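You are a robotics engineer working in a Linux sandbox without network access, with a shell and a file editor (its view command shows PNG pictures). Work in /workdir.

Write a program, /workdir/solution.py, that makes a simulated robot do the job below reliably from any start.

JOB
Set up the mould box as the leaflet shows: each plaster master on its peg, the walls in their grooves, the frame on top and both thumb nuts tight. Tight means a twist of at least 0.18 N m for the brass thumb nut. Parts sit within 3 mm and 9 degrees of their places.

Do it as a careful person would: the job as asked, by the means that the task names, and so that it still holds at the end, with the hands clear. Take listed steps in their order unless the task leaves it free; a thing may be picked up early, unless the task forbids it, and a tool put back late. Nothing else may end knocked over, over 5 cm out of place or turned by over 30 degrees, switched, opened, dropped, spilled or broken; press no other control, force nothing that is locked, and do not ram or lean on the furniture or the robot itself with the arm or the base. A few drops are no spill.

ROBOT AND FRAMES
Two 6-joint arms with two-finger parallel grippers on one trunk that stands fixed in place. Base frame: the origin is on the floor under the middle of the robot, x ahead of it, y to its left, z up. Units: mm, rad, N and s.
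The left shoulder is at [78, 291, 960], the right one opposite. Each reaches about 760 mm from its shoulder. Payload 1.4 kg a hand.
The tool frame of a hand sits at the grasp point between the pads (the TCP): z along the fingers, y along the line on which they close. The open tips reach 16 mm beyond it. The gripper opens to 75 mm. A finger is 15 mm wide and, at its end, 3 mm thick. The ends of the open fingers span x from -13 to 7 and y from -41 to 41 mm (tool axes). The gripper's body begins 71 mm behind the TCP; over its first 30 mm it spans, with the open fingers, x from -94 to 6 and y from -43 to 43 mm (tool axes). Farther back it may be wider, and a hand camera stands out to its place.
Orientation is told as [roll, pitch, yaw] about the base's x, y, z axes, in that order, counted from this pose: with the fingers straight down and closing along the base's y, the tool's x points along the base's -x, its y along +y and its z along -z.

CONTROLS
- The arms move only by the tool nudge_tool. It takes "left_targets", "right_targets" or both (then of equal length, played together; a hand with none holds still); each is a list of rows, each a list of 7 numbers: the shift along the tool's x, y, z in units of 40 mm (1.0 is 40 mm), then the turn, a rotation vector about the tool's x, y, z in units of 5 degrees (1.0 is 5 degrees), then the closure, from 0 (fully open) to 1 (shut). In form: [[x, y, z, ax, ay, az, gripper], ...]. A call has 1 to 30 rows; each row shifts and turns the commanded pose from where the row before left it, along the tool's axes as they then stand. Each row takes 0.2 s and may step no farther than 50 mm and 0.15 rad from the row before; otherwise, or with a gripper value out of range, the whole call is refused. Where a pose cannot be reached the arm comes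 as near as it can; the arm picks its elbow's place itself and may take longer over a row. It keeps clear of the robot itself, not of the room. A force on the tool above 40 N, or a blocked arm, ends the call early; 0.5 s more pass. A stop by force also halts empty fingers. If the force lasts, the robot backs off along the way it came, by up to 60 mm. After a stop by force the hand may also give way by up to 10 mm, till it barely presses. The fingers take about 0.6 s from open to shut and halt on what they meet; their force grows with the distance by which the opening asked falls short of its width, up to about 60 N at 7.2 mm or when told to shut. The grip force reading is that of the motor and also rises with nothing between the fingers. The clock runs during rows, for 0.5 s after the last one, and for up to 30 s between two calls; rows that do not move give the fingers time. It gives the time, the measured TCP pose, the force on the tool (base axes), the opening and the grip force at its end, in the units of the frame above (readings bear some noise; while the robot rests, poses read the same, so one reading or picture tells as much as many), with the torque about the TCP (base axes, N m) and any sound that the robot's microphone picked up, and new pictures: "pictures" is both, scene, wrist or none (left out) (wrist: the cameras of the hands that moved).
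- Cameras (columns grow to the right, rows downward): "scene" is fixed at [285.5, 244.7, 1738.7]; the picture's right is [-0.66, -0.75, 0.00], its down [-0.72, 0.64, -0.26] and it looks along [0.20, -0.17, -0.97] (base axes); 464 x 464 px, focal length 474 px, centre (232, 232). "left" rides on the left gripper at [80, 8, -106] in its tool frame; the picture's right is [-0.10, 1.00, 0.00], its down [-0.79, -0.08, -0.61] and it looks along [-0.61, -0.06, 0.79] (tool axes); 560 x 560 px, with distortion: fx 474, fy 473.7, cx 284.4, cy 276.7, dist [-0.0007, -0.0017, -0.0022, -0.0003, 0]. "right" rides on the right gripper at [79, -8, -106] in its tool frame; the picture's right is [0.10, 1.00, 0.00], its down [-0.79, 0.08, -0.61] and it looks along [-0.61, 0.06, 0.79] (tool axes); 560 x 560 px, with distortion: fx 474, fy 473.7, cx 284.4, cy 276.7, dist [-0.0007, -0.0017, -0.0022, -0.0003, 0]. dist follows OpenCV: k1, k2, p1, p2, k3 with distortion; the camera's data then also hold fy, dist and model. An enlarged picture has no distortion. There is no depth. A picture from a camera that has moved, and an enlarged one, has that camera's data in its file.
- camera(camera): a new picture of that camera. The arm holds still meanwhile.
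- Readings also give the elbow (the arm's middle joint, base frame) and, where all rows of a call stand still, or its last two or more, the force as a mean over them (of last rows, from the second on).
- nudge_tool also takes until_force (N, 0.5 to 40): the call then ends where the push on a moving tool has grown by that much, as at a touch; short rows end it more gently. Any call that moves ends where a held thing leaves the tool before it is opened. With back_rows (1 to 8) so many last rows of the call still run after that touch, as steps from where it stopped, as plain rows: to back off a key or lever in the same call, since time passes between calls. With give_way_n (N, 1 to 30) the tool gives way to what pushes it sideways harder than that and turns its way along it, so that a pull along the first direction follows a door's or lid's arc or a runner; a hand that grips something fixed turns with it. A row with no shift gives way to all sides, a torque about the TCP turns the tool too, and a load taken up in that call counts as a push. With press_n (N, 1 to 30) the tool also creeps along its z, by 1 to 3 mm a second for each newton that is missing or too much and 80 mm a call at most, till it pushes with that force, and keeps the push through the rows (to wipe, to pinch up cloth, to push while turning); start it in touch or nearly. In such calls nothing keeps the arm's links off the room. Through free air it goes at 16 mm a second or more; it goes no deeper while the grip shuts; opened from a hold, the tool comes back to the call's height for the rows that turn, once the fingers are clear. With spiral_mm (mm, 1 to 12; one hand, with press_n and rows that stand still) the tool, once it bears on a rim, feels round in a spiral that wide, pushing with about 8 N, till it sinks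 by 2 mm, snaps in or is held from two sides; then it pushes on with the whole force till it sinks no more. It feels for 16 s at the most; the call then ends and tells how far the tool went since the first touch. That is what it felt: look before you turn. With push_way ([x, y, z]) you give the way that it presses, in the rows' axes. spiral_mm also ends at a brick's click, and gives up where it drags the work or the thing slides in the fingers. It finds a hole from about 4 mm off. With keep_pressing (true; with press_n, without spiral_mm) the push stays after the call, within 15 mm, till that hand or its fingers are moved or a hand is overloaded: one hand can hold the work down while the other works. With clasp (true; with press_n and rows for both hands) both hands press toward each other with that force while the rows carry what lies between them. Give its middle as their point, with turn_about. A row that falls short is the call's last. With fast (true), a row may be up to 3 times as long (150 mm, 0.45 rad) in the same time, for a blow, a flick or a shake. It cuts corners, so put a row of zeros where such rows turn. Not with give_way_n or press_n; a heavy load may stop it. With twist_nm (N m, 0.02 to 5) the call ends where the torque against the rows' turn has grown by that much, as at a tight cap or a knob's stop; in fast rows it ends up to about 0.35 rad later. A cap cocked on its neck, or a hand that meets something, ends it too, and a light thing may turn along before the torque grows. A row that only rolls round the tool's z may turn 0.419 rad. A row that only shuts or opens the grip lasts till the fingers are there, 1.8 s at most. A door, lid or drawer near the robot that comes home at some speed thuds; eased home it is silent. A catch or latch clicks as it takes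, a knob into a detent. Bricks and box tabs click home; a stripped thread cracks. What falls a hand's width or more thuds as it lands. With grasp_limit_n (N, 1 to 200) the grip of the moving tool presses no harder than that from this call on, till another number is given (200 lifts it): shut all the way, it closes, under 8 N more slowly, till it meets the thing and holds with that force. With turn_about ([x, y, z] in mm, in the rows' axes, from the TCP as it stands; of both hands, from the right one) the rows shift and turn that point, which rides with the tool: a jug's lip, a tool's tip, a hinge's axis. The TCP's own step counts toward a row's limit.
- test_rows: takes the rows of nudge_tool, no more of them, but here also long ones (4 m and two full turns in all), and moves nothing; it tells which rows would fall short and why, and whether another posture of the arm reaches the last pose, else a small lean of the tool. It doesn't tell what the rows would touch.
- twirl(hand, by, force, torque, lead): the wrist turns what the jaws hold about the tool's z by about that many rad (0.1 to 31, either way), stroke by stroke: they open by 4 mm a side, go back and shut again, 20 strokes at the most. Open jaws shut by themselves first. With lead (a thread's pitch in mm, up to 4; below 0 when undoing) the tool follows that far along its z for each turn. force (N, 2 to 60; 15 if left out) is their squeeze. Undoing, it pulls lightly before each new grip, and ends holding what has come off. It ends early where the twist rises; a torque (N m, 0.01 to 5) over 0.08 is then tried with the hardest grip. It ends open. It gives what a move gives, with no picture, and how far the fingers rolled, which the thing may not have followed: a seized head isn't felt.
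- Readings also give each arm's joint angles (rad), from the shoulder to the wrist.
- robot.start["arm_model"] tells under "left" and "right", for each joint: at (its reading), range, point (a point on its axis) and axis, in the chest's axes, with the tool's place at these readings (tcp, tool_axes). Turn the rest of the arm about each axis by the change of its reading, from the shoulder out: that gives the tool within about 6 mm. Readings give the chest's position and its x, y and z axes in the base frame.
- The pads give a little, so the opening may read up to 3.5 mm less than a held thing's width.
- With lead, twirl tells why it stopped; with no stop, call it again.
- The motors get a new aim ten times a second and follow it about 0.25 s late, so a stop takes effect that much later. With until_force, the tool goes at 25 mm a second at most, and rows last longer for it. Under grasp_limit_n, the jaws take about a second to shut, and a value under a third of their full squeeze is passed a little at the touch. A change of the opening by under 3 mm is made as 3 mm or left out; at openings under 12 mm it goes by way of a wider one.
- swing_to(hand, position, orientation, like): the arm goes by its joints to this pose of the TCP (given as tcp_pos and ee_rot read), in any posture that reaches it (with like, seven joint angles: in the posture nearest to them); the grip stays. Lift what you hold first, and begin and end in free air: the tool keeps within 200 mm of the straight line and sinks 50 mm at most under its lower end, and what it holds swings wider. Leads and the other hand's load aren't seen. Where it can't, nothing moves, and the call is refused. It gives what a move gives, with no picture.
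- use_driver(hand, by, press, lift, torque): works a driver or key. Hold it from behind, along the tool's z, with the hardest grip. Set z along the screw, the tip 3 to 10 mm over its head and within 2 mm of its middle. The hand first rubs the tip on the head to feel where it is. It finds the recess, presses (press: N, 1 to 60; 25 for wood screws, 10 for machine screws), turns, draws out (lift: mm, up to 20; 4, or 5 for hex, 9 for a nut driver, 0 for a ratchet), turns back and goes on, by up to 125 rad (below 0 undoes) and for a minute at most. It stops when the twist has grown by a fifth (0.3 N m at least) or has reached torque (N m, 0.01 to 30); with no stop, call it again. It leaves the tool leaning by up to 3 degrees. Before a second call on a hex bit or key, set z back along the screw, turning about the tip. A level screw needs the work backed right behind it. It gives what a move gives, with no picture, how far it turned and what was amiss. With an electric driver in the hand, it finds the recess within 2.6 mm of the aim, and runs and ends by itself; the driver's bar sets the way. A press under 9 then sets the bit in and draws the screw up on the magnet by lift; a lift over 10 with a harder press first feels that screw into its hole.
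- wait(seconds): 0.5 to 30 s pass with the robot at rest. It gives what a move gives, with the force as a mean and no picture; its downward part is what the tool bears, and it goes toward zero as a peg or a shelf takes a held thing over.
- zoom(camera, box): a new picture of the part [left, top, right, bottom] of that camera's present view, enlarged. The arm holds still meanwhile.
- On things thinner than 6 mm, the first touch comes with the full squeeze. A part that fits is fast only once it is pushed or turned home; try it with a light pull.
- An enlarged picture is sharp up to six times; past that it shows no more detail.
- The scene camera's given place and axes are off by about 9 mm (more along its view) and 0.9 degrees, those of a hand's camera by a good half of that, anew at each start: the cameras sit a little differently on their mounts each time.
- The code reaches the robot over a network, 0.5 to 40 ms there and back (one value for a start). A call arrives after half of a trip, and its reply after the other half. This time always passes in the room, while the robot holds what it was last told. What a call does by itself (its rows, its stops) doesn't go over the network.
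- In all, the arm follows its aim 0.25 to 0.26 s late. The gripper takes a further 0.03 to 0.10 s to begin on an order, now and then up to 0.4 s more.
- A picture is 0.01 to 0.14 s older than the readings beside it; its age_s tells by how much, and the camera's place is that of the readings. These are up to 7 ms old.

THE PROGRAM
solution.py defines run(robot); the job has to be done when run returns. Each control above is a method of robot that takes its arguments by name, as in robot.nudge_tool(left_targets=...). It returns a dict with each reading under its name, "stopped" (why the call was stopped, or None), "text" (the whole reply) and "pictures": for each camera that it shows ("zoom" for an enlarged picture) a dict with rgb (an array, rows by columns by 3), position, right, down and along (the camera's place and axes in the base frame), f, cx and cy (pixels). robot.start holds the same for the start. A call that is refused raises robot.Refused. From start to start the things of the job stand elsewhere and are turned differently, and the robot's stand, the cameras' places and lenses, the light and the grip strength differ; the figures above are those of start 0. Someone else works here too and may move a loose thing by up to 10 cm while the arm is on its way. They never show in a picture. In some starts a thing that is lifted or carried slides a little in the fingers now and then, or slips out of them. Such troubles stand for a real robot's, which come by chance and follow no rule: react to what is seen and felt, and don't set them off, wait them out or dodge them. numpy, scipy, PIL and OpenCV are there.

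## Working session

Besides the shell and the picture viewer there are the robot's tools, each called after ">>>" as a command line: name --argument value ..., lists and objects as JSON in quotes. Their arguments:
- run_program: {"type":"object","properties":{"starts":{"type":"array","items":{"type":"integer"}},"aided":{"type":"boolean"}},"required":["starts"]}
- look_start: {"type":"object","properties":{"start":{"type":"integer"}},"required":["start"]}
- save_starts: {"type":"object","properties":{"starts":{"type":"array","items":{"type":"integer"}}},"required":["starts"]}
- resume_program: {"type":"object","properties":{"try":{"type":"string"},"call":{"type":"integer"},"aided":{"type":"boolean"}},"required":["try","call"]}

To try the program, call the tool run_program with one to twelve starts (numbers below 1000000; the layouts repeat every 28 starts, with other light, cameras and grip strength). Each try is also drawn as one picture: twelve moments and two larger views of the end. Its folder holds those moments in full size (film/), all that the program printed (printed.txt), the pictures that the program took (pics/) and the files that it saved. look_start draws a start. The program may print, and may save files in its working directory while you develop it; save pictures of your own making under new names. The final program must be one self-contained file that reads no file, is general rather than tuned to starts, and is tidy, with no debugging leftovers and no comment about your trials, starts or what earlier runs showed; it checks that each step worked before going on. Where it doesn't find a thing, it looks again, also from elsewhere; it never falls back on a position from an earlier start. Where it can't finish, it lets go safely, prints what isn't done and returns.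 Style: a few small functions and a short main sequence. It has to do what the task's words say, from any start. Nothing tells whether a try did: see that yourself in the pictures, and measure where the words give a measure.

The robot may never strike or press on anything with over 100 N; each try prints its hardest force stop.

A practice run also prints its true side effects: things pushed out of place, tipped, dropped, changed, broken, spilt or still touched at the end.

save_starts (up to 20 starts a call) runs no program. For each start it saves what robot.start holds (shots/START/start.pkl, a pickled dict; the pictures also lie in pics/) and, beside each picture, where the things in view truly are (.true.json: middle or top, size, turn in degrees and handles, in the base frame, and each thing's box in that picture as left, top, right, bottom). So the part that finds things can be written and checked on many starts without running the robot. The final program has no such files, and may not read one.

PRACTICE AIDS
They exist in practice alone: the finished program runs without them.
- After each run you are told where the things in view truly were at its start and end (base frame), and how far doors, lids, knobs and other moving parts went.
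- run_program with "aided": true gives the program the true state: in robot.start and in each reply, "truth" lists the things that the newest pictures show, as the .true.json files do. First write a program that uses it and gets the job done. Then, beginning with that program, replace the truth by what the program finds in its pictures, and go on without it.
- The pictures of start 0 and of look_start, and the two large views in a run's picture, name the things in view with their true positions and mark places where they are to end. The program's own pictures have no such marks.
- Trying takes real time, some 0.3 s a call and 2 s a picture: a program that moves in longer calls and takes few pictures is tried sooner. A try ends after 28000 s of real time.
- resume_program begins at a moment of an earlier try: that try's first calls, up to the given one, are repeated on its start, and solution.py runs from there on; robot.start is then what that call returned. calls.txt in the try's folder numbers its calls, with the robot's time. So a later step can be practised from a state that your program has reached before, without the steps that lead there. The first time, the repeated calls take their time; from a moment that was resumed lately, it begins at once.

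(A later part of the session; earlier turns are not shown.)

```bash
cd /workdir && wc -l src/*.py && cat dev/build.sh && cat src/a_base.py src/b_view.py
```

```text
   127 src/a_base.py
   182 src/b_view.py
   289 src/c_shape.py
   250 src/d_hand.py
    68 src/dbg.py
   125 src/e_find.py
   243 src/f_bench.py
   221 src/g_plan.py
   348 src/h_skills.py
    92 src/h_znuts.py
   216 src/h_zz_fallen.py
    77 src/h_zzz_handover.py
   176 src/i_main.py
  2414 total
#!/bin/bash
# build.sh [experiment file] : dev build with logging;  build.sh final : the clean program
cd /workdir
if [ "$1" = final ]; then cat src/[a-z]_*.py | grep -v '#dbg$' > solution.py
else cat src/[a-z]_*.py src/dbg.py $1 > solution.py; fi
python3 -m py_compile solution.py && rm -rf __pycache__
"""Sets up the mould box: masters on their pegs, walls, frame and thumb nuts.

All places are in the frame of the cutting mat, whose grid tells each wrist picture's true pose.
"""
import collections
import contextlib
import copy
import functools
import itertools

import cv2
import numpy as np
from numpy.linalg import inv
from scipy import fft
from scipy.optimize import linear_sum_assignment
from scipy.spatial import ConvexHull, cKDTree
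from scipy.spatial.transform import Rotation

TABLE = 740.0
MAT = 740.3
PITCH = 12.7
UP = np.array([0.0, 0.0, 1.0])
DOWN = np.diag([-1.0, 1.0, -1.0])


class Trouble(Exception):
    """A step could not be done."""


class Lost(Trouble):
    """A thing is not where it was."""


def expect(holds, otherwise, kind=Trouble):
    if not holds:
        raise kind(otherwise)


def best(fits):
    return max(fits, key=lambda found: found[1])


# ---------------------------------------------------------------- poses

def rot(vector):
    return cv2.Rodrigues(np.array(vector, float))[0]


def rotvec(R):
    return Rotation.from_matrix(R).as_rotvec()


def pose(p=(0, 0, 0), R=np.eye(3)):
    T = np.eye(4)
    T[:3, :3], T[:3, 3] = R, p
    return T


def flat(x, y, yaw=0.0, z=TABLE):
    """The pose of a thing that stands level, or an array of such poses."""
    x, y, c, s, z, o = np.broadcast_arrays(x, y, np.cos(yaw), np.sin(yaw), z, 0.0)
    return np.moveaxis([[c, -s, o, x], [s, c, o, y], [o, o, o + 1, z], [o, o, o, o + 1]], (0, 1), (-2, -1))


def spun(axis, angle):
    """A pose turned about axis 0, 1 or 2, or an array of such poses."""
    order = [*np.roll(range(3), axis + 1), 3]
    return flat(0, 0, angle, 0)[..., order, :][..., order]


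HALF_TURNS = spun(2, np.array([0, np.pi]))


def downward(p, yaw, lean=0.0):
    """A tool pose; a lean above zero points the fingers away from the camera's side."""
    return pose(p, rot(UP * yaw) @ rot([0, -lean, 0]) @ DOWN)


def at(T, points):
    return np.asarray(points, float) @ T[:3, :3].T + T[:3, 3]


def raised(T, dz):
    return pose(UP * dz) @ T


def upward(T):
    """The steepest way up in the plane between the fingers of a tool at pose T."""
    way = UP - T[2, 1] * T[:3, 1]
    return way / norm(way)


def drawn_back(T, distance):
    return pose(upward(T) * distance) @ T


def nudged(T, step):
    """T shifted and turned along its own axes."""
    return T @ pose(step[:3], rot(step[3:]))


def gap(A, B):
    """The shift and the turn from A to B, in the mat's axes."""
    return np.r_[B[:3, 3] - A[:3, 3], rotvec(B[:3, :3] @ A[:3, :3].T)]


def jacobian(pose_of, count):
    """How a pose shifts and turns with each of the numbers that it depends on, near zero."""
    return np.array([gap(pose_of(0 * e), pose_of(e)) * 1e4 for e in 1e-4 * np.eye(count)]).T


def yaw_of(T):
    return np.arctan2(-T[..., 0, 1], T[..., 1, 1])


def levelled(T, z):
    return flat(*T[:2, 3], yaw_of(T), z)


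def wrap(x, period=2 * np.pi):
    return x - np.round(x / period) * period


def norm(v):
    return np.linalg.norm(v, axis=-1)


# ---------------------------------------------------------------- pictures

class View:
    """A picture, its lens and its camera's pose T."""

    def __init__(self, picture):
        self.rgb = picture["rgb"]
        self.f = picture["f"]
        self.K = np.array([[self.f, 0, picture["cx"] - 0.5],
                           [0, picture.get("fy", self.f), picture["cy"] - 0.5], [0, 0, 1]])
        self.dist = np.array(picture.get("dist", np.zeros(5)), float)
        axes = np.array([picture["right"], picture["down"], picture["along"]]).T
        self.T = pose(picture["position"], Rotation.from_matrix(axes).as_matrix())
        blurred = cv2.GaussianBlur(self.rgb.astype("f4"), (0, 0), 0.7)
        self.smooth = cv2.morphologyEx(blurred, cv2.MORPH_OPEN, cv2.getStructuringElement(cv2.MORPH_ELLIPSE, (5, 5)))
        self.hand, self.lines = [], np.zeros((0, 3))

    def hide_hand(self, mount, width, load=()):
        """Notes what the fingers, their rail and the solids of a load hide."""
        solids = [at(inv(mount), s) for s in [CORNERS * [67, 120, 20] + [-45.5, 0, -89.5], *finger_solids(width, FINGER_BACK, 1), *load]]
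        self.hand = [hull_planes(solid) for solid in solids]
        self.clear = np.pad(np.ones((548, 548), "f4"), 6)
        for solid in solids:
            cv2.fillConvexPoly(self.clear, cv2.convexHull(self.pixels(solid).astype("i4")), 0)
        self.clear = cv2.erode(self.clear, np.ones((9, 9)))

    def shows(self, points, solids=()):
        local = at(inv(self.T), points)
        shown = (abs(self.pixels(local) - 279.5) < 273).all(1) & (local[:, 2] > 20)
        shown[shown] = ~hidden(np.zeros(3), local[shown], self.hand) & ~hidden(self.T[:3, 3], points[shown], solids)
        return shown

    def rays(self, pixels):
        p = cv2.undistortPoints(np.asarray(pixels, float).reshape(-1, 1, 2), self.K, self.dist)
        return np.c_[p.reshape(-1, 2), np.ones(len(p))]

    def pixels(self, points):
        """Where points, given in the camera's axes, show."""
        depth = np.maximum(points[..., 2], 5.0)
        x, y = points[..., 0] / depth, points[..., 1] / depth
        k1, k2, p1, p2, _ = self.dist
        r = np.minimum(x * x + y * y, 2)
        k = 1 + k1 * r + k2 * r * r
        bent = np.stack([x * k + 2 * p1 * x * y + p2 * (r + 2 * x * x),
                         y * k + p1 * (r + 2 * y * y) + 2 * p2 * x * y], -1)
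        return bent * np.diag(self.K)[:2] + self.K[:2, 2]

    def project(self, points):
        return self.pixels(at(inv(self.T), points))

    def ground(self, pixels, z=TABLE):
        d = self.rays(pixels) @ self.T[:3, :3].T
        return self.T[:3, 3] + d * ((z - self.T[2, 3]) / np.minimum(d[:, 2:], -1e-3))

    def sample(self, image, pixels):
        p = np.asarray(pixels, np.float32)
        grid = p.reshape(len(p), -1, 2)
        found = cv2.remap(image, grid, None, cv2.INTER_LINEAR, borderMode=cv2.BORDER_REPLICATE)
        return found.reshape(p.shape[:-1] + image.shape[2:])


def line_bits(rgb):
    """Short straight pieces of the mat's lines: middle, direction, strength and length."""
    g = cv2.GaussianBlur(np.log(rgb.astype("f4").mean(2) + 12), (0, 0), 1.3)
    gy, gx = np.gradient(g)
    gxy, gxx = np.gradient(gx)
    gyy = np.gradient(gy, axis=0)
    half = np.hypot((gxx - gyy) / 2, gxy)
    across, along = (gxx + gyy) / 2 - half, (gxx + gyy) / 2 + half
    angle = 0.5 * np.arctan2(-2 * gxy, gyy - gxx)
    nx, ny = np.cos(angle), np.sin(angle)
    t = -(gx * nx + gy * ny) / np.minimum(across, -1e-6)
    colour = cv2.GaussianBlur(rgb.astype("f4"), (0, 0), 2)
    ridge = (across < -0.004) & (abs(along) < -0.25 * across) & (np.maximum(abs(t * nx), abs(t * ny)) < 0.55)
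    ridge &= np.ptp(colour, axis=2) < 0.35 * colour.max(2) + 4
    ridge[:4] = ridge[-4:] = ridge[:, :4] = ridge[:, -4:] = False
    label = cv2.connectedComponents(ridge.astype("u1"))[1]
    v, u = np.nonzero(label)
    bit = np.unique(label[v, u] * 1000 + u // 24 * 30 + v // 24, return_inverse=True)[1]
    count = np.bincount(bit)

    def mean(values):
        return np.bincount(bit, values) / count

    x, y = u + (t * nx)[v, u], v + (t * ny)[v, u]
    dx, dy = x - mean(x)[bit], y - mean(y)[bit]
    xx, yy, xy = mean(dx * dx), mean(dy * dy), mean(dx * dy)
    slope = 0.5 * np.arctan2(2 * xy, xx - yy)
    keep = (count >= 4) & ((xx + yy) / 2 - np.hypot((xx - yy) / 2, xy) < 0.15)
    return (np.c_[mean(x), mean(y)][keep], np.c_[np.cos(slope), np.sin(slope)][keep],
            mean(-across[v, u])[keep], count[keep])


class Grid:
    """The mat's lines as one picture shows them, and the camera pose R, C that lays them on the grid."""

    def __init__(self, view):
        self.f, self.R, self.C = view.f, view.T[:3, :3].copy(), view.T[:3, 3].copy()
        pixels, tangent, strength, count = line_bits(view.rgb)
        rays = view.rays(pixels)
        normal = np.cross(rays, view.rays(pixels + tangent) - rays) @ self.R.T
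        d = rays @ self.R.T
        coarse = (self.C[2] - MAT) * norm(d) / np.maximum(d[:, 2] ** 2, 1e-6) / self.f
        weight = np.minimum(strength / 0.02, 1) * np.minimum(count / 12, 1) * (d[:, 2] < -0.15) * (coarse < 2)
        angle = np.arctan2(normal[:, 1], normal[:, 0])
        turn = np.angle((weight * np.exp(4j * angle)).sum()) / 4
        self.R = rot(-UP * turn) @ self.R
        keep = (weight > 0) & (np.cos(4 * (angle - turn)) > 0.6)
        self.family = (np.cos(2 * (angle - turn)) < 0).astype(int)[keep]
        self.rays, self.weight, self.strength = rays[keep], weight[keep], strength[keep]

    def places(self):
        """Each bit's coordinate across its line, its derivatives by the pose, and its scatter."""
        d, height = self.rays @ self.R.T, self.C[2] - MAT
        slope = d[np.arange(len(d)), self.family] / -d[:, 2]
        by_shift = np.eye(3)[self.family]
        by_shift[:, 2] = slope
        by_ray = by_shift * (height / -d[:, 2:])
        scatter = np.hypot(norm((by_ray @ self.R)[:, :2]) / self.f / 2, 0.3)
        return self.C[self.family] + height * slope, np.c_[by_shift, np.cross(d, by_ray)], scatter

    def improve(self, miss, J, weight, scale, damping):
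        w = weight / (1 + (miss / scale) ** 2) ** 2
        H = (J.T * w) @ J
        step = -np.linalg.solve(H + np.diag([1e-2] * 3 + [damping] * 3), (J.T * w) @ miss)
        self.C, self.R = self.C + step[:3], rot(step[3:]) @ self.R
        return H

    def fit_spacing(self):
        """Tilt and height from the spacing of ever more distant pairs of bits."""
        d = self.rays @ self.R.T
        tree = cKDTree(np.c_[d[:, :2] * (self.C[2] - MAT) / -d[:, 2:], self.family * 1e4])
        for radius in (20, 40, 80, 160):
            pairs = tree.query_pairs(radius, output_type="ndarray")
            a, b = np.random.default_rng(0).permutation(pairs)[:4000].T
            for scale in (5, 3, 2, 1.5):
                x, J, scatter = self.places()
                s = np.hypot(scatter[a], scatter[b])
                self.improve(wrap(x[a] - x[b], PITCH) / s, (J[a] - J[b]) / s[:, None],
                             self.weight[a] * self.weight[b], scale, 1e3)

    def fit_lines(self):
        """The whole pose; returns its information matrix and which bits lie on lines."""
        x, J, scatter = self.places()
        phase = self.weight / scatter ** 2 * np.exp(2j * np.pi * x / PITCH)
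        for k in (0, 1):
            self.C[k] -= np.angle(phase[self.family == k].sum()) / (2 * np.pi) * PITCH
        for scale in (4, 3, 2.5, 2, 2):
            x, J, scatter = self.places()
            miss = wrap(x, PITCH) / scatter
            H = self.improve(miss, J / scatter[:, None], self.weight, scale, 1e-2)
        return H, abs(miss) < 2

    def count_lines(self, good, guess):
        """Every fourth line is bold: that and the guessed place tell which line is which."""
        line = np.round(self.places()[0] / PITCH) % 4
        for k in (0, 1):
            sets = [self.strength[good & (self.family == k) & (line == j)] for j in range(4)]
            bold = np.array([np.minimum(s, 0.08).mean() if len(s) > 3 else np.nan for s in sets])
            clear = not np.isnan(bold).any() and bold.max() > 1.2 * np.sort(bold)[-2]
            if clear:
                self.C[k] -= np.argmax(bold) * PITCH
            self.C[k] = guess[k] + wrap(self.C[k] - guess[k], PITCH * (4 if clear else 1))


def mat_pose(view):
    """The camera's true pose near view.T and its information matrix, or None if too little grid shows."""
    grid = Grid(view)
    if np.bincount(grid.family, minlength=2).min() < 12:
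        return None
    grid.fit_spacing()
    H, good = grid.fit_lines()
    grid.count_lines(good, view.T[:3, 3])
    view.grid = (int(good.sum()), round(float(grid.weight[good].sum() / grid.weight.sum()), 2))  #dbg
    if good.sum() < 40 or grid.weight[good].sum() < 0.5 * grid.weight.sum():
        return None
    d = grid.rays @ grid.R.T
    places = grid.C[:2] + d[:, :2] * (grid.C[2] - MAT) / -d[:, 2:]
    view.lines = np.c_[places, grid.family][good & (grid.weight > 0.15)]
    return pose(grid.C, grid.R), H
```

```bash
cd /workdir && cat src/c_shape.py src/d_hand.py
```

```text
# ---------------------------------------------------------------- shapes

GREY = np.array([[1, 1, 1]]) / 3
PLASTER = np.array([[1, 1, 1], [6, 0, -6], [-0.4, -0.4, -0.4]]) / 3
BLUE = np.array([[0, 0, 1], [-1, 0, 1]])
BRASS = np.array([[0.5, 0.5, 0], [0.7, 0.5, -1.2], [0, 0.8, -1.4], [-0.2, -0.2, 0]])
WOOD = np.array([[1, 0, -1]])
METAL = np.array([[1, 1, 1], [-0.5, -0.5, -0.5]]) / 3
CORNERS = np.array(list(itertools.product((-1, 1), repeat=3)))


def oblong(a, b):
    return [(-a, -b), (a, -b), (a, b), (-a, b)]


def ring(radius, count, x=0.0):
    turn = (np.arange(count) + 0.5) * 2 * np.pi / count
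    return np.c_[x + radius * np.cos(turn), radius * np.sin(turn)]


def mirrored(half):
    """An outline from its half at x > 0."""
    return [*half, *[(-x, y) for x, y in half[::-1]]]


def block(a, b, low, high, x=0.0, y=0.0):
    """A box as its middle and its half sizes."""
    return np.array([[x, y, (low + high) / 2], [a, b, (high - low) / 2]])


def segment(a, b, out, first, second):
    """Points along an edge, each with its direction, its outward side and its two faces' normals."""
    a, b = np.array(a, float), np.array(b, float)
    length = norm(b - a)
    count = int(np.clip(length / 1.5, 1, 12 + length / 5))
    share = 0.5 + (np.arange(count) - (count - 1) / 2) / count * max(1 - 1.5 / length, 0)
    return [np.array([a + s * (b - a), (b - a) / length, out, first, second]) for s in share]


def sides_of(outline):
    """The ends and the outward normal of each side of an anticlockwise outline."""
    corner = np.c_[outline, np.zeros(len(outline))]
    after = np.roll(corner, -1, 0)
    return corner, after, np.cross(after - corner, UP) / norm(after - corner)[:, None]


def lid(outline, high):
    """The top edges of an upright prism."""
    return [e for a, b, n in zip(*sides_of(outline)) for e in segment(a + UP * high, b + UP * high, n, UP, n)]


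def flanks(outline, high, low):
    """The foot edges and the upright edges of such a prism."""
    corner, after, side = sides_of(outline)
    return [e for a, b, n, before in zip(corner, after, side, np.roll(side, 1, 0))
            for e in segment(a + UP * low, b + UP * low, -UP, -UP, n) + segment(a + UP * low, a + UP * high, n + before, before, n)]


def prism(outline, high, low):
    return lid(outline, high) + flanks(outline, high, low)


def bore(radius, z, facing):
    return [np.array([*edge[:3], facing, facing]) for edge in lid(ring(radius, 8)[::-1], z)]


def skin(box, step=5.0):
    """Points on the top and the sides of a box."""
    axes = [np.linspace(-1, 1, int(2 * half / step) + 2) for half in box[1]]
    points = np.stack(np.meshgrid(*axes), -1).reshape(-1, 3)
    return box[0] + box[1] * points[(abs(points[:, :2]).max(1) == 1) | (points[:, 2] == 1)]


class Shape:
    """Edges that show in pictures, the colours that tell them, and boxes that stand for the bulk.

    Plain edges show from all sides, rim edges only where they bound the shape's outline.
    """

    def __init__(self, plain, rim, boxes, colours, period, rough=0.0):
        self.edges, self.rim = np.array(plain + rim), np.arange(len(plain + rim)) >= len(plain)
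        self.boxes, self.colours, self.period, self.rough = np.array(boxes), colours, period, rough
        corners = (self.boxes[:, None, 0] + self.boxes[:, None, 1] * CORNERS).reshape(-1, 3)
        self.size, self.skin = corners.max(0), np.concatenate([skin(box) for box in self.boxes])
        self.middle = UP * self.size[2] / 2


def wall_shape(outline, half):
    """The short edges at a wall's ends count several times, since they alone tell its height in the hand."""
    top, rim = (edges + 3 * [e for e in edges if abs(e[1, 1]) > 0.9 and abs(e[0, 0]) > half - 1]
                for edges in (lid(outline, 44), flanks(oblong(half, 3), 44, 0)))
    return top, rim, [block(half, 3, 0, 44)], BLUE


def slab(a, b):
    """A wall that lies flat."""
    return Shape(lid(oblong(a, b), 6), [], [block(a, b, 0, 6)], BLUE, np.pi)


def plaster(outlines, boxes, period):
    """The masters' edges are rounded, so their outline lies a little inside their boxes."""
    return Shape([], sum((prism(o, high - 0.5, low + 0.5) for o, low, high in outlines), []), boxes, PLASTER, period, 0.4)


GROOVE_FLOOR, PLATE_TOP, PEG_TOP, WALL_TOP, FRAME_TOP, STUD_TOP = 8.0, 14.0, 20.0, 52.0, 58.0, 72.0
STUD_X, THREAD, REST_TOP, SLOT_FLOOR, SLOTS = 81.0, 6.0, 14.0, 5.0, (63, 21, -21, -63)
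GROOVE = mirrored([(68.5, -42.5), (68.5, -35.5), (62.5, -35.5), (62.5, 35.5), (68.5, 35.5), (68.5, 42.5)])
NOTCHED = mirrored([(55.5, -3), (55.5, -0.5), (62.5, -0.5), (62.5, -3), (68, -3), (68, 3)])
PLATE = Shape(lid(oblong(98, 62), 14) + lid(GROOVE[::-1], 14) + lid(oblong(55.5, 35.5), 14), [],
              [block(98, 62, 0, 14), block(3, 3, 14, 72, -81), block(3, 3, 14, 72, 81)], GREY, 2 * np.pi)
LONG_WALL = Shape(*wall_shape(NOTCHED, 68), 2 * np.pi)
SHORT_WALL = Shape(*wall_shape(oblong(38, 3), 38), np.pi)
FRAME = Shape(lid(mirrored([(68, -46), (68, -15), (92, -15), (92, 15), (68, 15), (68, 46)]), 6)
              + lid(oblong(53, 33)[::-1], 6) + lid(ring(3.75, 8, 81)[::-1], 6) + lid(ring(3.75, 8, -81)[::-1], 6), [],
              [block(68, 6.5, 0, 6, 0, 39.5 * s) for s in (1, -1)] + [block(7.5, 46, 0, 6, 60.5 * s) for s in (1, -1)]
              + [block(12, 15, 0, 6, 80 * s) for s in (1, -1)], METAL, np.pi)
NUT = Shape(lid(ring(14, 12), 15) + bore(3.4, 15, UP) + bore(3.4, 0, -UP), flanks(ring(14, 12), 15, 5) + flanks(ring(7.5, 12), 5, 0),
            [block(12, 12, 3, 15), block(6, 6, 0, 5)], BRASS, np.pi / 6)
HOLDER = Shape(lid(oblong(50, 85), 19), [], [block(50, 85, 0, 19)], WOOD, np.pi)
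REST = Shape(lid(oblong(66, 6), 5), [], [block(6, 50, 0, 14, 60 * s) for s in (1, -1)] + [block(66, 6, 0, 5)], WOOD, np.pi)
WALL_BLOCK = plaster([(oblong(18.6, 6.1), 0, 19)], [block(19, 6.5, 0, 19)], np.pi)
DOUBLE_STEP = plaster([(oblong(12.1, 12.1), 0, 12), (np.add(oblong(12.1, 5.85), (0, 6.25)), 11, 22)],
                      [block(12.5, 12.5, 0, 12), block(12.5, 6.25, 12, 22, 0, 6.25)], 2 * np.pi)
COLUMN = Shape([], prism(ring(10.7, 48), 24, 0), [block(9, 9, 0, 24)], PLASTER, np.pi / 6, 0.3)
FLOOR = plaster([(oblong(12.1, 12.1), 0, 12)], [block(12.5, 12.5, 0, 12)], np.pi / 2)
SMALL_SHAPES, WALLS = (WALL_BLOCK, DOUBLE_STEP, COLUMN, FLOOR, NUT), (LONG_WALL, SHORT_WALL)
KINDS = [("plate", PLATE), ("holder", HOLDER), ("rest", REST), ("frame", FRAME), *[("long wall", LONG_WALL)] * 2,
         *[("short wall", SHORT_WALL)] * 2, ("wall block", WALL_BLOCK), ("double step", DOUBLE_STEP), ("column", COLUMN),
         ("floor square", FLOOR), *[("thumb nut", NUT)] * 2]

FINGER_Z = np.array([16, 15, 10, 0, -10, -20, -30, -40, -57, -71])
FINGER_BACK = np.array([-5, -6, -10.9, -19.2, -25.4, -31.8, -36.7, -48, -75, -94])
FINGER_THICK = np.array([2.6, 2.8, 3.6, 5.45, 7.1, 11.1, 15.4, 19.5, 27, 30])


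def finger_outline(width):
    """The edges of the fingers as the hand's camera sees them."""
    edges = []
    for s in (1, -1):
        inner = np.c_[FINGER_BACK, np.zeros(10), FINGER_Z][5::-1]
        outer = np.c_[np.full(10, 6), FINGER_THICK, FINGER_Z][:8]
        line = (np.r_[inner, [[6, 0, 16]], outer] + [0, width / 2, 0]) * [1, s, 1]
        outs = [(0, -s, 0)] * 6 + [(1, 0, 1)] + [(0, s, 0)] * 7
        for a, b, out in zip(line, line[1:], outs):
            edges += segment(a, b, out, -UP, -UP)
    return Shape(edges, [], [block(0, 0, 0, 0)], -GREY, 0)


def finger_solids(width, backs, margin=0.0):
    """The corners of convex pieces that make up the fingers, in tool axes; behind the pads they stand farther apart."""
    levels = np.c_[FINGER_Z + margin, backs - margin, FINGER_THICK + margin]
    return [np.array([(x, s * (width / 2 + y), z) for z, back, thick in levels[part]
                      for x in (6 + margin, back) for y in (inner * margin, thick)])
            for s in (1, -1) for part, inner in ((slice(0, 5), -0.6), (slice(4, 7), -0.6), (slice(6, 10), 1.2))]


def hull_planes(corners):
    return np.unique(ConvexHull(corners).equations.round(4), axis=0)


def box_planes(T, box):
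    normals = np.r_[T[:3, :3].T, -T[:3, :3].T]
    return np.c_[normals, -normals @ at(T, box[0]) - np.tile(box[1], 2)]


def hidden(eye, points, solids, beyond=1.0):
    """Which points lie behind a solid, given by its planes."""
    found = np.zeros(len(points), bool)
    for planes in solids:
        rate, room = (points - eye) @ planes[:, :3].T, -(planes[:, :3] @ eye + planes[:, 3])
        t = room / np.where(abs(rate) < 1e-9, 1e-9, rate)
        found |= np.where(rate < 0, t, 0).max(1) < np.where(rate >= 0, t, beyond).min(1).clip(None, beyond)
    return found


# ---------------------------------------------------------------- laying shapes on pictures

def visible_edges(shape, T, view, solids):
    """Which edge points of a shape show in a view."""
    eye, P = at(inv(T), view.T[:3, 3]), shape.edges[:, 0]
    facing = np.einsum("nfk,nk->nf", shape.edges[:, 3:], eye - P) > 0
    shown = facing.any(1) & ~(shape.rim & facing.all(1))
    own = [box_planes(np.eye(4), box - [[0], [1.7]]) for box in shape.boxes]
    shown[shown & shape.rim] = ~hidden(eye, P[shown & shape.rim], own, 9)
    shown[shown] = view.shows(at(T, P[shown]), solids)
    return shown


def edge_pixels(shape, T, view, shown):
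    """For edge points: their places, their pixels, the edge's direction and outward side there, and how it moves."""
    P, along, out = at(T, shape.edges[shown, 0]), *(shape.edges[shown, k] @ T[:3, :3].T for k in (1, 2))
    u = view.project(P)
    tangent = view.project(P + along) - u
    tangent /= norm(tangent)[:, None] + 1e-9
    normal = tangent[:, ::-1] * [1, -1]
    moves = np.stack([((view.project(P + e * 0.1) - u) * normal).sum(1) * 10 for e in np.eye(3)], 1)
    sign = np.where((moves * out).sum(1) < 0, -1, 1)[:, None]
    return P, u, tangent, normal * sign, moves * sign


def contrast_of(drop, floor):
    """From 0 to 1, how clear a drop in colour is where the picture has a given brightness."""
    return np.maximum(drop, 0) / (np.maximum(drop, 0) + 0.15 * floor + 5)


def edge_misses(shape, T, view, shown, reach):
    """For edge points: their places, how their pixels move, the way (px) to the likeliest edge, its contrast."""
    P, u, tangent, normal, moves = edge_pixels(shape, T, view, shown)
    span = max(reach * np.median(norm(moves)), 2.0)
    step = max(0.5, span / 16)
    offsets = np.arange(-int(span / step) - 5, int(span / step) + 6) * step
    line = u[:, None] + offsets[:, None] * normal[:, None]
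    profile = sum(view.sample(view.smooth, line + k * tangent[:, None]) for k in (-1.5, 0, 1.5)) / 3
    level = profile.mean(2)
    tones = profile @ shape.colours.T
    drop = (tones[:, :-4] + tones[:, 1:-3] - tones[:, 3:-1] - tones[:, 4:]).max(2) / 2
    offsets, floor = offsets[3:-3], np.minimum(level[:, 1:-5], level[:, 5:-1])
    before, middle, after = drop[:, :-2], drop[:, 1:-1], drop[:, 2:]
    contrast = contrast_of(middle, floor)
    merit = contrast ** 2 * (middle >= before) * (middle >= after) * np.exp(-0.7 * (offsets / span) ** 2)
    best = np.arange(len(P)), merit.argmax(1)
    bend = np.minimum(before + after - 2 * middle, -1e-6)[best]
    miss = offsets[best[1]] + step * np.clip((before - after)[best] / (2 * bend), -1, 1)
    return P, moves, miss, contrast[best] * (merit[best] > 0), np.hypot(0.7, (0.1 + shape.rough) * norm(moves))


def fit(shape, T, views, spread, reach=4.0, solids=(), about=None, riders=()):
    """The pose near T that lays a shape on the views' edges, and which share of its edges is found there.

    The spread tells how far it may shift along and turn about the axes of the pose about.
    Riders (shape, place on it, solids that may hide it) move with it and count too.
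    """
    about = T if about is None else about
    spread, held, change = np.array(spread, float), inv(about) @ T, np.zeros(6)
    reaches = [r for r in reach * 0.6 ** np.arange(8) if r > 1.2] + [1.2, 1.0]
    for k, r in enumerate(reaches):
        if k in (0, len(reaches) - 2):
            sights = [(s, place, v, visible_edges(s, T @ place, v, hiding))
                      for s, place, hiding in [(shape, np.eye(4), solids), *riders] for v in views]
        found = [edge_misses(s, T @ place, v, shown, r) for s, place, v, shown in sights if shown.sum() > 3]
        if sum(len(f[0]) for f in found) < 12:
            return T, 0.0
        P, moves, miss, contrast, noise = map(np.concatenate, zip(*found))
        pivot = nudged(about, change)
        push = moves @ pivot[:3, :3]
        J = np.c_[push, np.cross(at(inv(pivot), P), push)] * spread
        step = np.zeros(6)
        for wide in (0.6, 0.35, 0.25):
            outlying = (miss - J @ step) / np.maximum(noise, wide * r * norm(moves))
            weight = 0.3 * (contrast / noise / (1 + outlying ** 2)) ** 2
            step = np.linalg.solve((J.T * weight) @ J + np.eye(6), (J.T * weight) @ miss - change / np.maximum(spread, 1e-9))
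        change = change + step * spread
        T = nudged(about, change) @ held
    agrees = np.exp(-0.5 * ((miss - J @ step) / (1.3 * noise)) ** 2)
    return T, float((agrees * np.minimum(contrast / 0.6, 1)).sum() / max(len(P), 28))


def stands_out(shape, T, shifts, views, solids):
    """Pose T after that of the shifts at which the shape's outline stands out most, and how much it does."""
    contrasts = [np.zeros((len(shifts), 1))]
    for view, shown in ((view, visible_edges(shape, T, view, solids)) for view in views):
        if shown.sum() > 3:
            P, _, _, normal, moves = edge_pixels(shape, T, view, shown)
            u, across = view.project(P + shifts[:, None]), normal * np.maximum(1.3 * norm(moves), 1.5)[:, None]
            inside, outside = (view.sample(view.smooth, u + s * across) for s in (-1, 1))
            contrasts.append(contrast_of(((inside - outside) @ shape.colours.T).max(2), np.minimum(inside, outside).mean(2)))
    score = np.hstack(contrasts).mean(1)
    return pose(shifts[score.argmax()]) @ T, score.max()


def scan(shape, T, views, reach, solids=()):
    """The pose within a reach and an eighth of a turn of T at which a small thing stands out most."""
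    steps = np.arange(-reach, reach + 1, 2.0)
    shifts = np.array(list(itertools.product(steps, steps, [0])))
    yaws = np.arange(-3, 4) * np.pi / 12 if shape.period > 1 else [0]
    return best(stands_out(shape, pose(T[:3, 3], rot(UP * yaw) @ T[:3, :3]), shifts, views, solids) for yaw in yaws)[0]


def true_mount(views, mount):
    """The camera's true place on the hand, from the open fingers' outline in the mean of several views."""
    mean = copy.copy(views[0])
    mean.smooth = (np.mean([np.log(v.smooth + 10) for v in views], axis=0) - 3) * 110
    mean.T, mean.hand, shape = mount, [], finger_outline(JAW)
    shifts = [mount[:3, :3] @ (x, y, 0) for x in (-6, 0, 6) for y in (-6, 0, 6)]
    fits = [fit(shape, pose(s), [mean], [5, 5, 5, 0.006, 0.006, 0.006], 6, about=mount) for s in shifts]
    T, score = best(fits)
    return inv(T) @ mount, score


# ---------------------------------------------------------------- arms

UPPER_ARM, FOREARM, ELBOW_BEND, WRIST = 264.0, 252.26, 0.24, 74.0
TOOL_OFFSET = np.array([44.0, 0.0, 166.3])
LOWEST = np.array([-2.5, -1.45, 0.1, -1.50, 0.3, -2.02])
HIGHEST = np.array([2.9, 2.0, 2.95, 1.50, 2.85, 2.02])
STICTION = np.array([0.008, 0.027, 0.011, 0.013, 0.013, 0.013])
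MOST_STICTION = np.array([0.028, 0.05, 0.028, 0.028, 0.028, 0.028])
SAG = np.array([0.0, 0.004, 0.0, 0.0, 0.0, 0.0])
LOOSENESS = np.r_[0.003, 0.004, 0.004, 0.008, 0.006, 0.006]
JAW = 75.0
HAND_POINTS, NEAREST = np.array([(-40, 0, -85, 1), (88, 0, -145, 1), (-44, 0, -166, 1)]).T, np.array([242, 178, 215])


def forward(q, side):
    """The tool's poses for joint angles q; side is 1 for the left arm, -1 for the right."""
    turn, shoulder, elbow, wrist, swing, roll = np.moveaxis(q, -1, 0)
    links = (UPPER_ARM, shoulder), (FOREARM, shoulder + elbow - ELBOW_BEND), (WRIST, shoulder + elbow + wrist)
    r, z = (sum(length * part(angle) for length, angle in links) for part in (np.sin, np.cos))
    arm = flat(60, 300 * side, -side * turn, 960 + z) @ flat(20 + r, 0, 0, 0) @ spun(1, links[2][1] - np.pi)
    return arm @ spun(0, side * (swing - np.pi / 2)) @ spun(2, side * roll) @ pose(DOWN @ TOOL_OFFSET, DOWN)


def inverse(T, side):
    """Joint angles for tool poses, and how far (mm) the arm is from being stretched out."""
    R = T[..., :3, :3]
    x, y, z = np.moveaxis(T[..., :3, 3] - R @ TOOL_OFFSET - [60, 300 * side, 960], -1, 0)
    heading = np.arctan2(y, x)
    R = flat(0, 0, -heading)[..., :3, :3] @ R
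    pitch, swing = np.arctan2(R[..., 0, 2], R[..., 2, 2]) % (2 * np.pi), np.arcsin(np.clip(R[..., 1, 2], -1, 1))
    r, z = np.hypot(x, y) - 20 - WRIST * np.sin(pitch), z - WRIST * np.cos(pitch)
    span = np.hypot(r, z)
    elbow = np.arccos(np.clip((span ** 2 - UPPER_ARM ** 2 - FOREARM ** 2) / (2 * UPPER_ARM * FOREARM), -1, 0.99))
    shoulder = np.arctan2(r, z) - np.arctan2(FOREARM * np.sin(elbow), UPPER_ARM + FOREARM * np.cos(elbow))
    q = [-side * heading, shoulder, elbow + ELBOW_BEND, pitch - shoulder - elbow - ELBOW_BEND,
         np.pi / 2 + side * swing, side * np.arctan2(-R[..., 1, 0], R[..., 1, 1])]
    return np.stack(q, -1), UPPER_ARM + FOREARM - span


class Arm:
    """One arm: where its tool truly is, and moves that allow for the friction of its joints."""

    def __init__(self, robot, name):
        self.robot, self.name, self.side = robot, name, 1 if name == "left" else -1
        self.closure, self.lead, self.kick, self.idle_twists = 0.0, 0.8 * STICTION, STICTION.copy(), [0.12]
        self.read(robot.start)
        self.mount = inv(self.told) @ View(robot.start["pictures"][name]).T
        self.error = np.zeros(15)
        self.doubt = np.diag(np.r_[0.012, 0.012, 0.012, 0.04, 0.03, 0.05, 20, 20, 3, [4] * 3, [0.008] * 3] ** 2)
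        self.seen_at, self.aim, self.sent_to, self.failed = self.q, self.told, self.told, []

    def read(self, reply):
        def get(key):
            return np.array(reply[f"{self.name}_{key}"], float)

        self.told = pose(get("tcp_pos"), Rotation.from_euler("xyz", get("ee_rot")).as_matrix() @ DOWN)
        self.width, self.push = float(get("width")), np.r_[get("force"), get("torque")]
        q = np.delete(get("joint angles"), 2)
        trust = np.array([10, 10, 10, 2e3, 2e3, 2e3])
        J = jacobian(lambda change: forward(q + change, self.side), 6) * trust[:, None]
        self.q = q + np.linalg.solve(J.T @ J + np.eye(6) * 1600 ** 2, J.T @ (gap(forward(q, self.side), self.told) * trust))

    # The error holds six joint offsets, a shift of the arm's foot and a pose error of the tool.

    def true_pose(self, q, error=None):
        e = self.error if error is None else error
        return nudged(pose(e[6:9]) @ forward(q + e[:6], self.side), e[9:])

    def joints(self, T):
        e = self.error
        q, spare = inverse(pose(-e[6:9]) @ T @ inv(nudged(np.eye(4), e[9:])), self.side)
        return q - e[:6], spare

    @property
    def tool(self):
        return self.true_pose(self.q)

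    T = tool

    def slack(self, T):
        """How easily the arm takes poses: below zero they are out of reach."""
        (q, spare), (lowest, highest) = self.joints(T), self.limits()
        return np.min([spare - 1.3, 200 * np.minimum(q - lowest, highest - q).min(-1), 2 * self.off_trunk(q)], axis=0)

    def limits(self):
        """The range of the joints' readings; where a joint is far from its reading, it meets its stop sooner."""
        return LOWEST - np.minimum(self.error[:6] + 0.05, 0), HIGHEST - np.maximum(self.error[:6] - 0.05, 0)

    def off_trunk(self, q):
        """How much nearer to its own trunk the robot lets the hand come."""
        return (forward(q, self.side)[..., 0, :] @ HAND_POINTS - NEAREST).min(-1)

    def failures(self, T):
        """How often a step went wrong over or under a tool pose."""
        return sum(norm(gap(T, U)[:2]) < 20 and norm(gap(T, U)[3:]) < 0.22 for U in self.failed)

    def correct(self, J, miss, noise):
        """A Kalman step on the error."""
        gain = self.doubt @ J.T @ inv(J @ self.doubt @ J.T + noise)
        self.error = self.error + gain @ miss
        self.doubt = self.doubt - gain @ J @ self.doubt

    def calibrate(self, views):
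        """Finds where the camera truly sits from the open fingers in these views."""
        mount, score = true_mount(views, self.mount)
        note(self.name, "mount", (inv(self.mount) @ mount)[:3, 3], score)  #dbg
        self.error[9:] = gap(np.eye(4), nudged(np.eye(4), self.error[9:]) @ self.mount @ inv(mount))
        self.mount = mount
        self.correct(np.eye(15)[9:], -self.error[9:], np.diag(np.r_[[1.0] * 3, [0.006] * 3] ** 2))
        for view in views:
            view.hide_hand(mount, JAW)

    def learn(self, camera, information):
        """Corrects the error by a true pose of the camera."""
        moved = np.minimum(abs(self.q - self.seen_at) / 0.03 + 0.3, 1) + abs(self.q - self.seen_at)
        self.doubt[:6, :6] += np.diag((LOOSENESS * moved) ** 2)
        self.seen_at = self.q
        J = jacobian(lambda change: self.true_pose(self.q, self.error + change) @ self.mount, 15)
        self.correct(J, gap(self.tool @ self.mount, camera), 0.2 * inv(information + 1e-6 * np.eye(6)))

    def look(self):
        """A picture from the hand's camera, placed by the mat's grid."""
        return self.place_view(View(self.robot.camera(camera=self.name)["pictures"][self.name]))

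    def place_view(self, view):
        view.T = self.tool @ self.mount
        found = mat_pose(view)
        before = view.T  #dbg
        if found:
            self.learn(*found)
        view.T = self.tool @ self.mount
        view.hide_hand(self.mount, self.width)
        keep_view(self, view, before, found)  #dbg
        return view

    def ease(self):
        """Commands the pose that the arm has, in absolute terms, so that the aim is known afterwards."""
        self.aim = forward(self.q - SAG, self.side)
        angles = Rotation.from_matrix(self.aim[:3, :3] @ DOWN).as_euler("xyz")
        before = self.q  #dbg
        self.read(self.robot.swing_to(hand=self.name, position=self.aim[:3, 3].tolist(), orientation=angles.tolist(),
                                      like=np.insert(self.q, 2, 0).tolist()))
        if abs(self.q - before).max() > 0.01: note(" EASE", ((self.q - before) * 1e3).astype(int))  #dbg

    def rows(self, aims):
        rows = []
        for q in aims:
            T = forward(q - SAG, self.side)
            whole = gap(self.aim, T)
            parts = int(max(norm(whole[:3]) / 49, norm(whole[3:]) / 0.148)) + 1
            for _ in range(parts):
                R = self.aim[:3, :3]
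                step = np.r_[R.T @ whole[:3], R.T @ whole[3:]] / parts
                rows.append([*(step[:3] / 40).tolist(), *(np.degrees(step[3:]) / 5).tolist(), self.closure])
                self.aim = nudged(self.aim, step)
        return rows

    def play(self, aims, **options):
        """Commands these joint angles one after the other."""
        rows = self.rows(aims)
        for k in range(0, len(rows), 30):
            reply = self.robot.nudge_tool(**{f"{self.name}_targets": rows[k:k + 30]}, **options)
            self.read(reply)
            if reply["stopped"] or "out of reach" in reply["text"]:
                note("STOP")  #dbg
                self.ease()
                expect(not reply["stopped"], f"the {self.name} hand lost its load or met something", Lost)
                return False
        return True

    def grind(self, path):
        """Follows joint angles from the first on, and keeps up the push that they make."""
        self.play(path[1:] + np.clip(np.diff(path, axis=0) / 0.001, -1, 1) * self.lead)

    def follow(self, path, free=True):
        """Follows joint angles with each joint led by its friction, which a move in free air helps to tell."""
        path = np.array([self.q, *path])
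        way = np.clip(np.diff(path, axis=0) / 0.003, -1, 1)
        led, last = path[1:] + way * self.lead, path[-1] - path[-2]
        done = self.play([*led[:-1], *(led[-1] - s * last for s in (0.4, 0.1, 0)), path[-1]])
        if done and free:
            over = (self.q - path[-1]) * way[-1] * (abs(last) > 0.006)
            self.lead = np.clip(self.lead - 0.3 * over, 0.3 * STICTION, MOST_STICTION)
            _MOVES.append((self.name, path[-1], last, self.q - path[-1], self.lead))  #dbg
        return done

    def towards(self, T):
        """The joint angles that come nearest to a pose."""
        return np.clip(self.joints(pose((max(-self.off_trunk(self.joints(T)[0]), 0), 0, 0)) @ T)[0], *self.limits())

    def line(self, T, start=None, step=25.0):
        """Joint angles along the straight way to a pose."""
        start = self.tool if start is None else start
        whole = gap(start, T)
        count = int(max(norm(whole[:3]) / step, norm(whole[3:]) / 0.1)) + 1
        return [self.towards(pose(start[:3, 3] + s * whole[:3], rot(s * whole[3:]) @ start[:3, :3]))
                for s in np.arange(1, count + 1) / count]

    def arc(self, T, start, fine=1):
        """Joint angles along a sweep to a pose, with the height changing evenly."""
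        first, last = self.towards(start), self.towards(T)
        count = int(fine * max(norm(gap(start, T)[:3]) / 38, abs(last - first).max() / 0.125)) + 1
        path = []
        for s in np.r_[np.arange(1, count) / count, 1 - 0.25 / count, 1]:
            between = self.true_pose(first + s * (last - first))
            between[2, 3] = start[2, 3] + s * (T[2, 3] - start[2, 3])
            path.append(self.towards(between))
        return path

    def go(self, T, step=20.0, free=True):
        done = self.follow(self.line(T, step=step), free)
        note(" go", gap(self.tool, T)[:3], ((self.q - self.joints(T)[0]) * 1e3).astype(int))  #dbg
        return done

    def settle(self, T, point=(0, 0, 0), within=(0.4, 1.5, 0.015), tries=5):
        """Pulses the joints till a point of the tool is where pose T has it: sideways, in height, in turn."""
        limits = np.array([within[0], within[0], within[1], within[2], within[2], within[2]])
        for _ in range(tries):
            miss = gap(self.tool @ pose(point), T @ pose(point)) / limits
            if max(norm(miss[:2]), abs(miss[2:]).max()) < 1:
                return True
            J = jacobian(lambda change: self.true_pose(self.q + change) @ pose(point), 6) / limits[:, None]
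            free = np.ones(6, bool)
            for least in ([0, 0.005, 0, 0, 0, 0], [0.002, 0.005, 0.006, 0, 0, 0], [0.002, 0.005, 0.006, 0.001, 0.001, 0.002], 0):
                change = np.zeros(6)
                change[free] = np.linalg.solve(J[:, free].T @ J[:, free] + 1e3 * np.eye(free.sum()), J[:, free].T @ miss)
                free &= abs(change) >= least
            goal = self.q + change
            led = goal + np.sign(change) * self.kick
            self.play([led, led, goal])
            short = np.sign(change) * (goal - self.q)
            self.kick = np.clip(self.kick + short * np.where(short > 0.8 * abs(change), 0.7, 0.3), 0.5 * STICTION, MOST_STICTION)
            note(" pulse", (miss * limits)[:3], (change * 1e3).astype(int), ((self.q - goal) * 1e3).astype(int))  #dbg
        return False

    def stir(self, T, size):
        """Presses toward a pose while the wrist feels round in a spiral."""
        q = self.towards(T)
        q += np.sign(q - self.towards(raised(T, 10))) * self.lead * [0, 1, 1, 0, 0, 0]
        angle = np.arange(1, 28) * np.pi / 4
        spiral = np.c_[np.zeros((27, 3)), 0.7 * np.cos(angle), np.sin(angle), 0.5 * np.sin(1.5 * angle)]
        self.play([*(q + size * np.interp(angle, (0, 11, 16, 21.5), (0.4, 1, 1, 0.2))[:, None] * spiral), q])

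    def grip(self, width, **options):
        self.closure = float(np.clip(1 - width / JAW, 0, 1))
        reply = self.robot.nudge_tool(**{f"{self.name}_targets": [[0] * 6 + [self.closure]]}, **options)
        self.read(reply)
        if width < 70: note(" grip", width, "->", self.width, reply[f"{self.name}_grasp_force"])  #dbg
```

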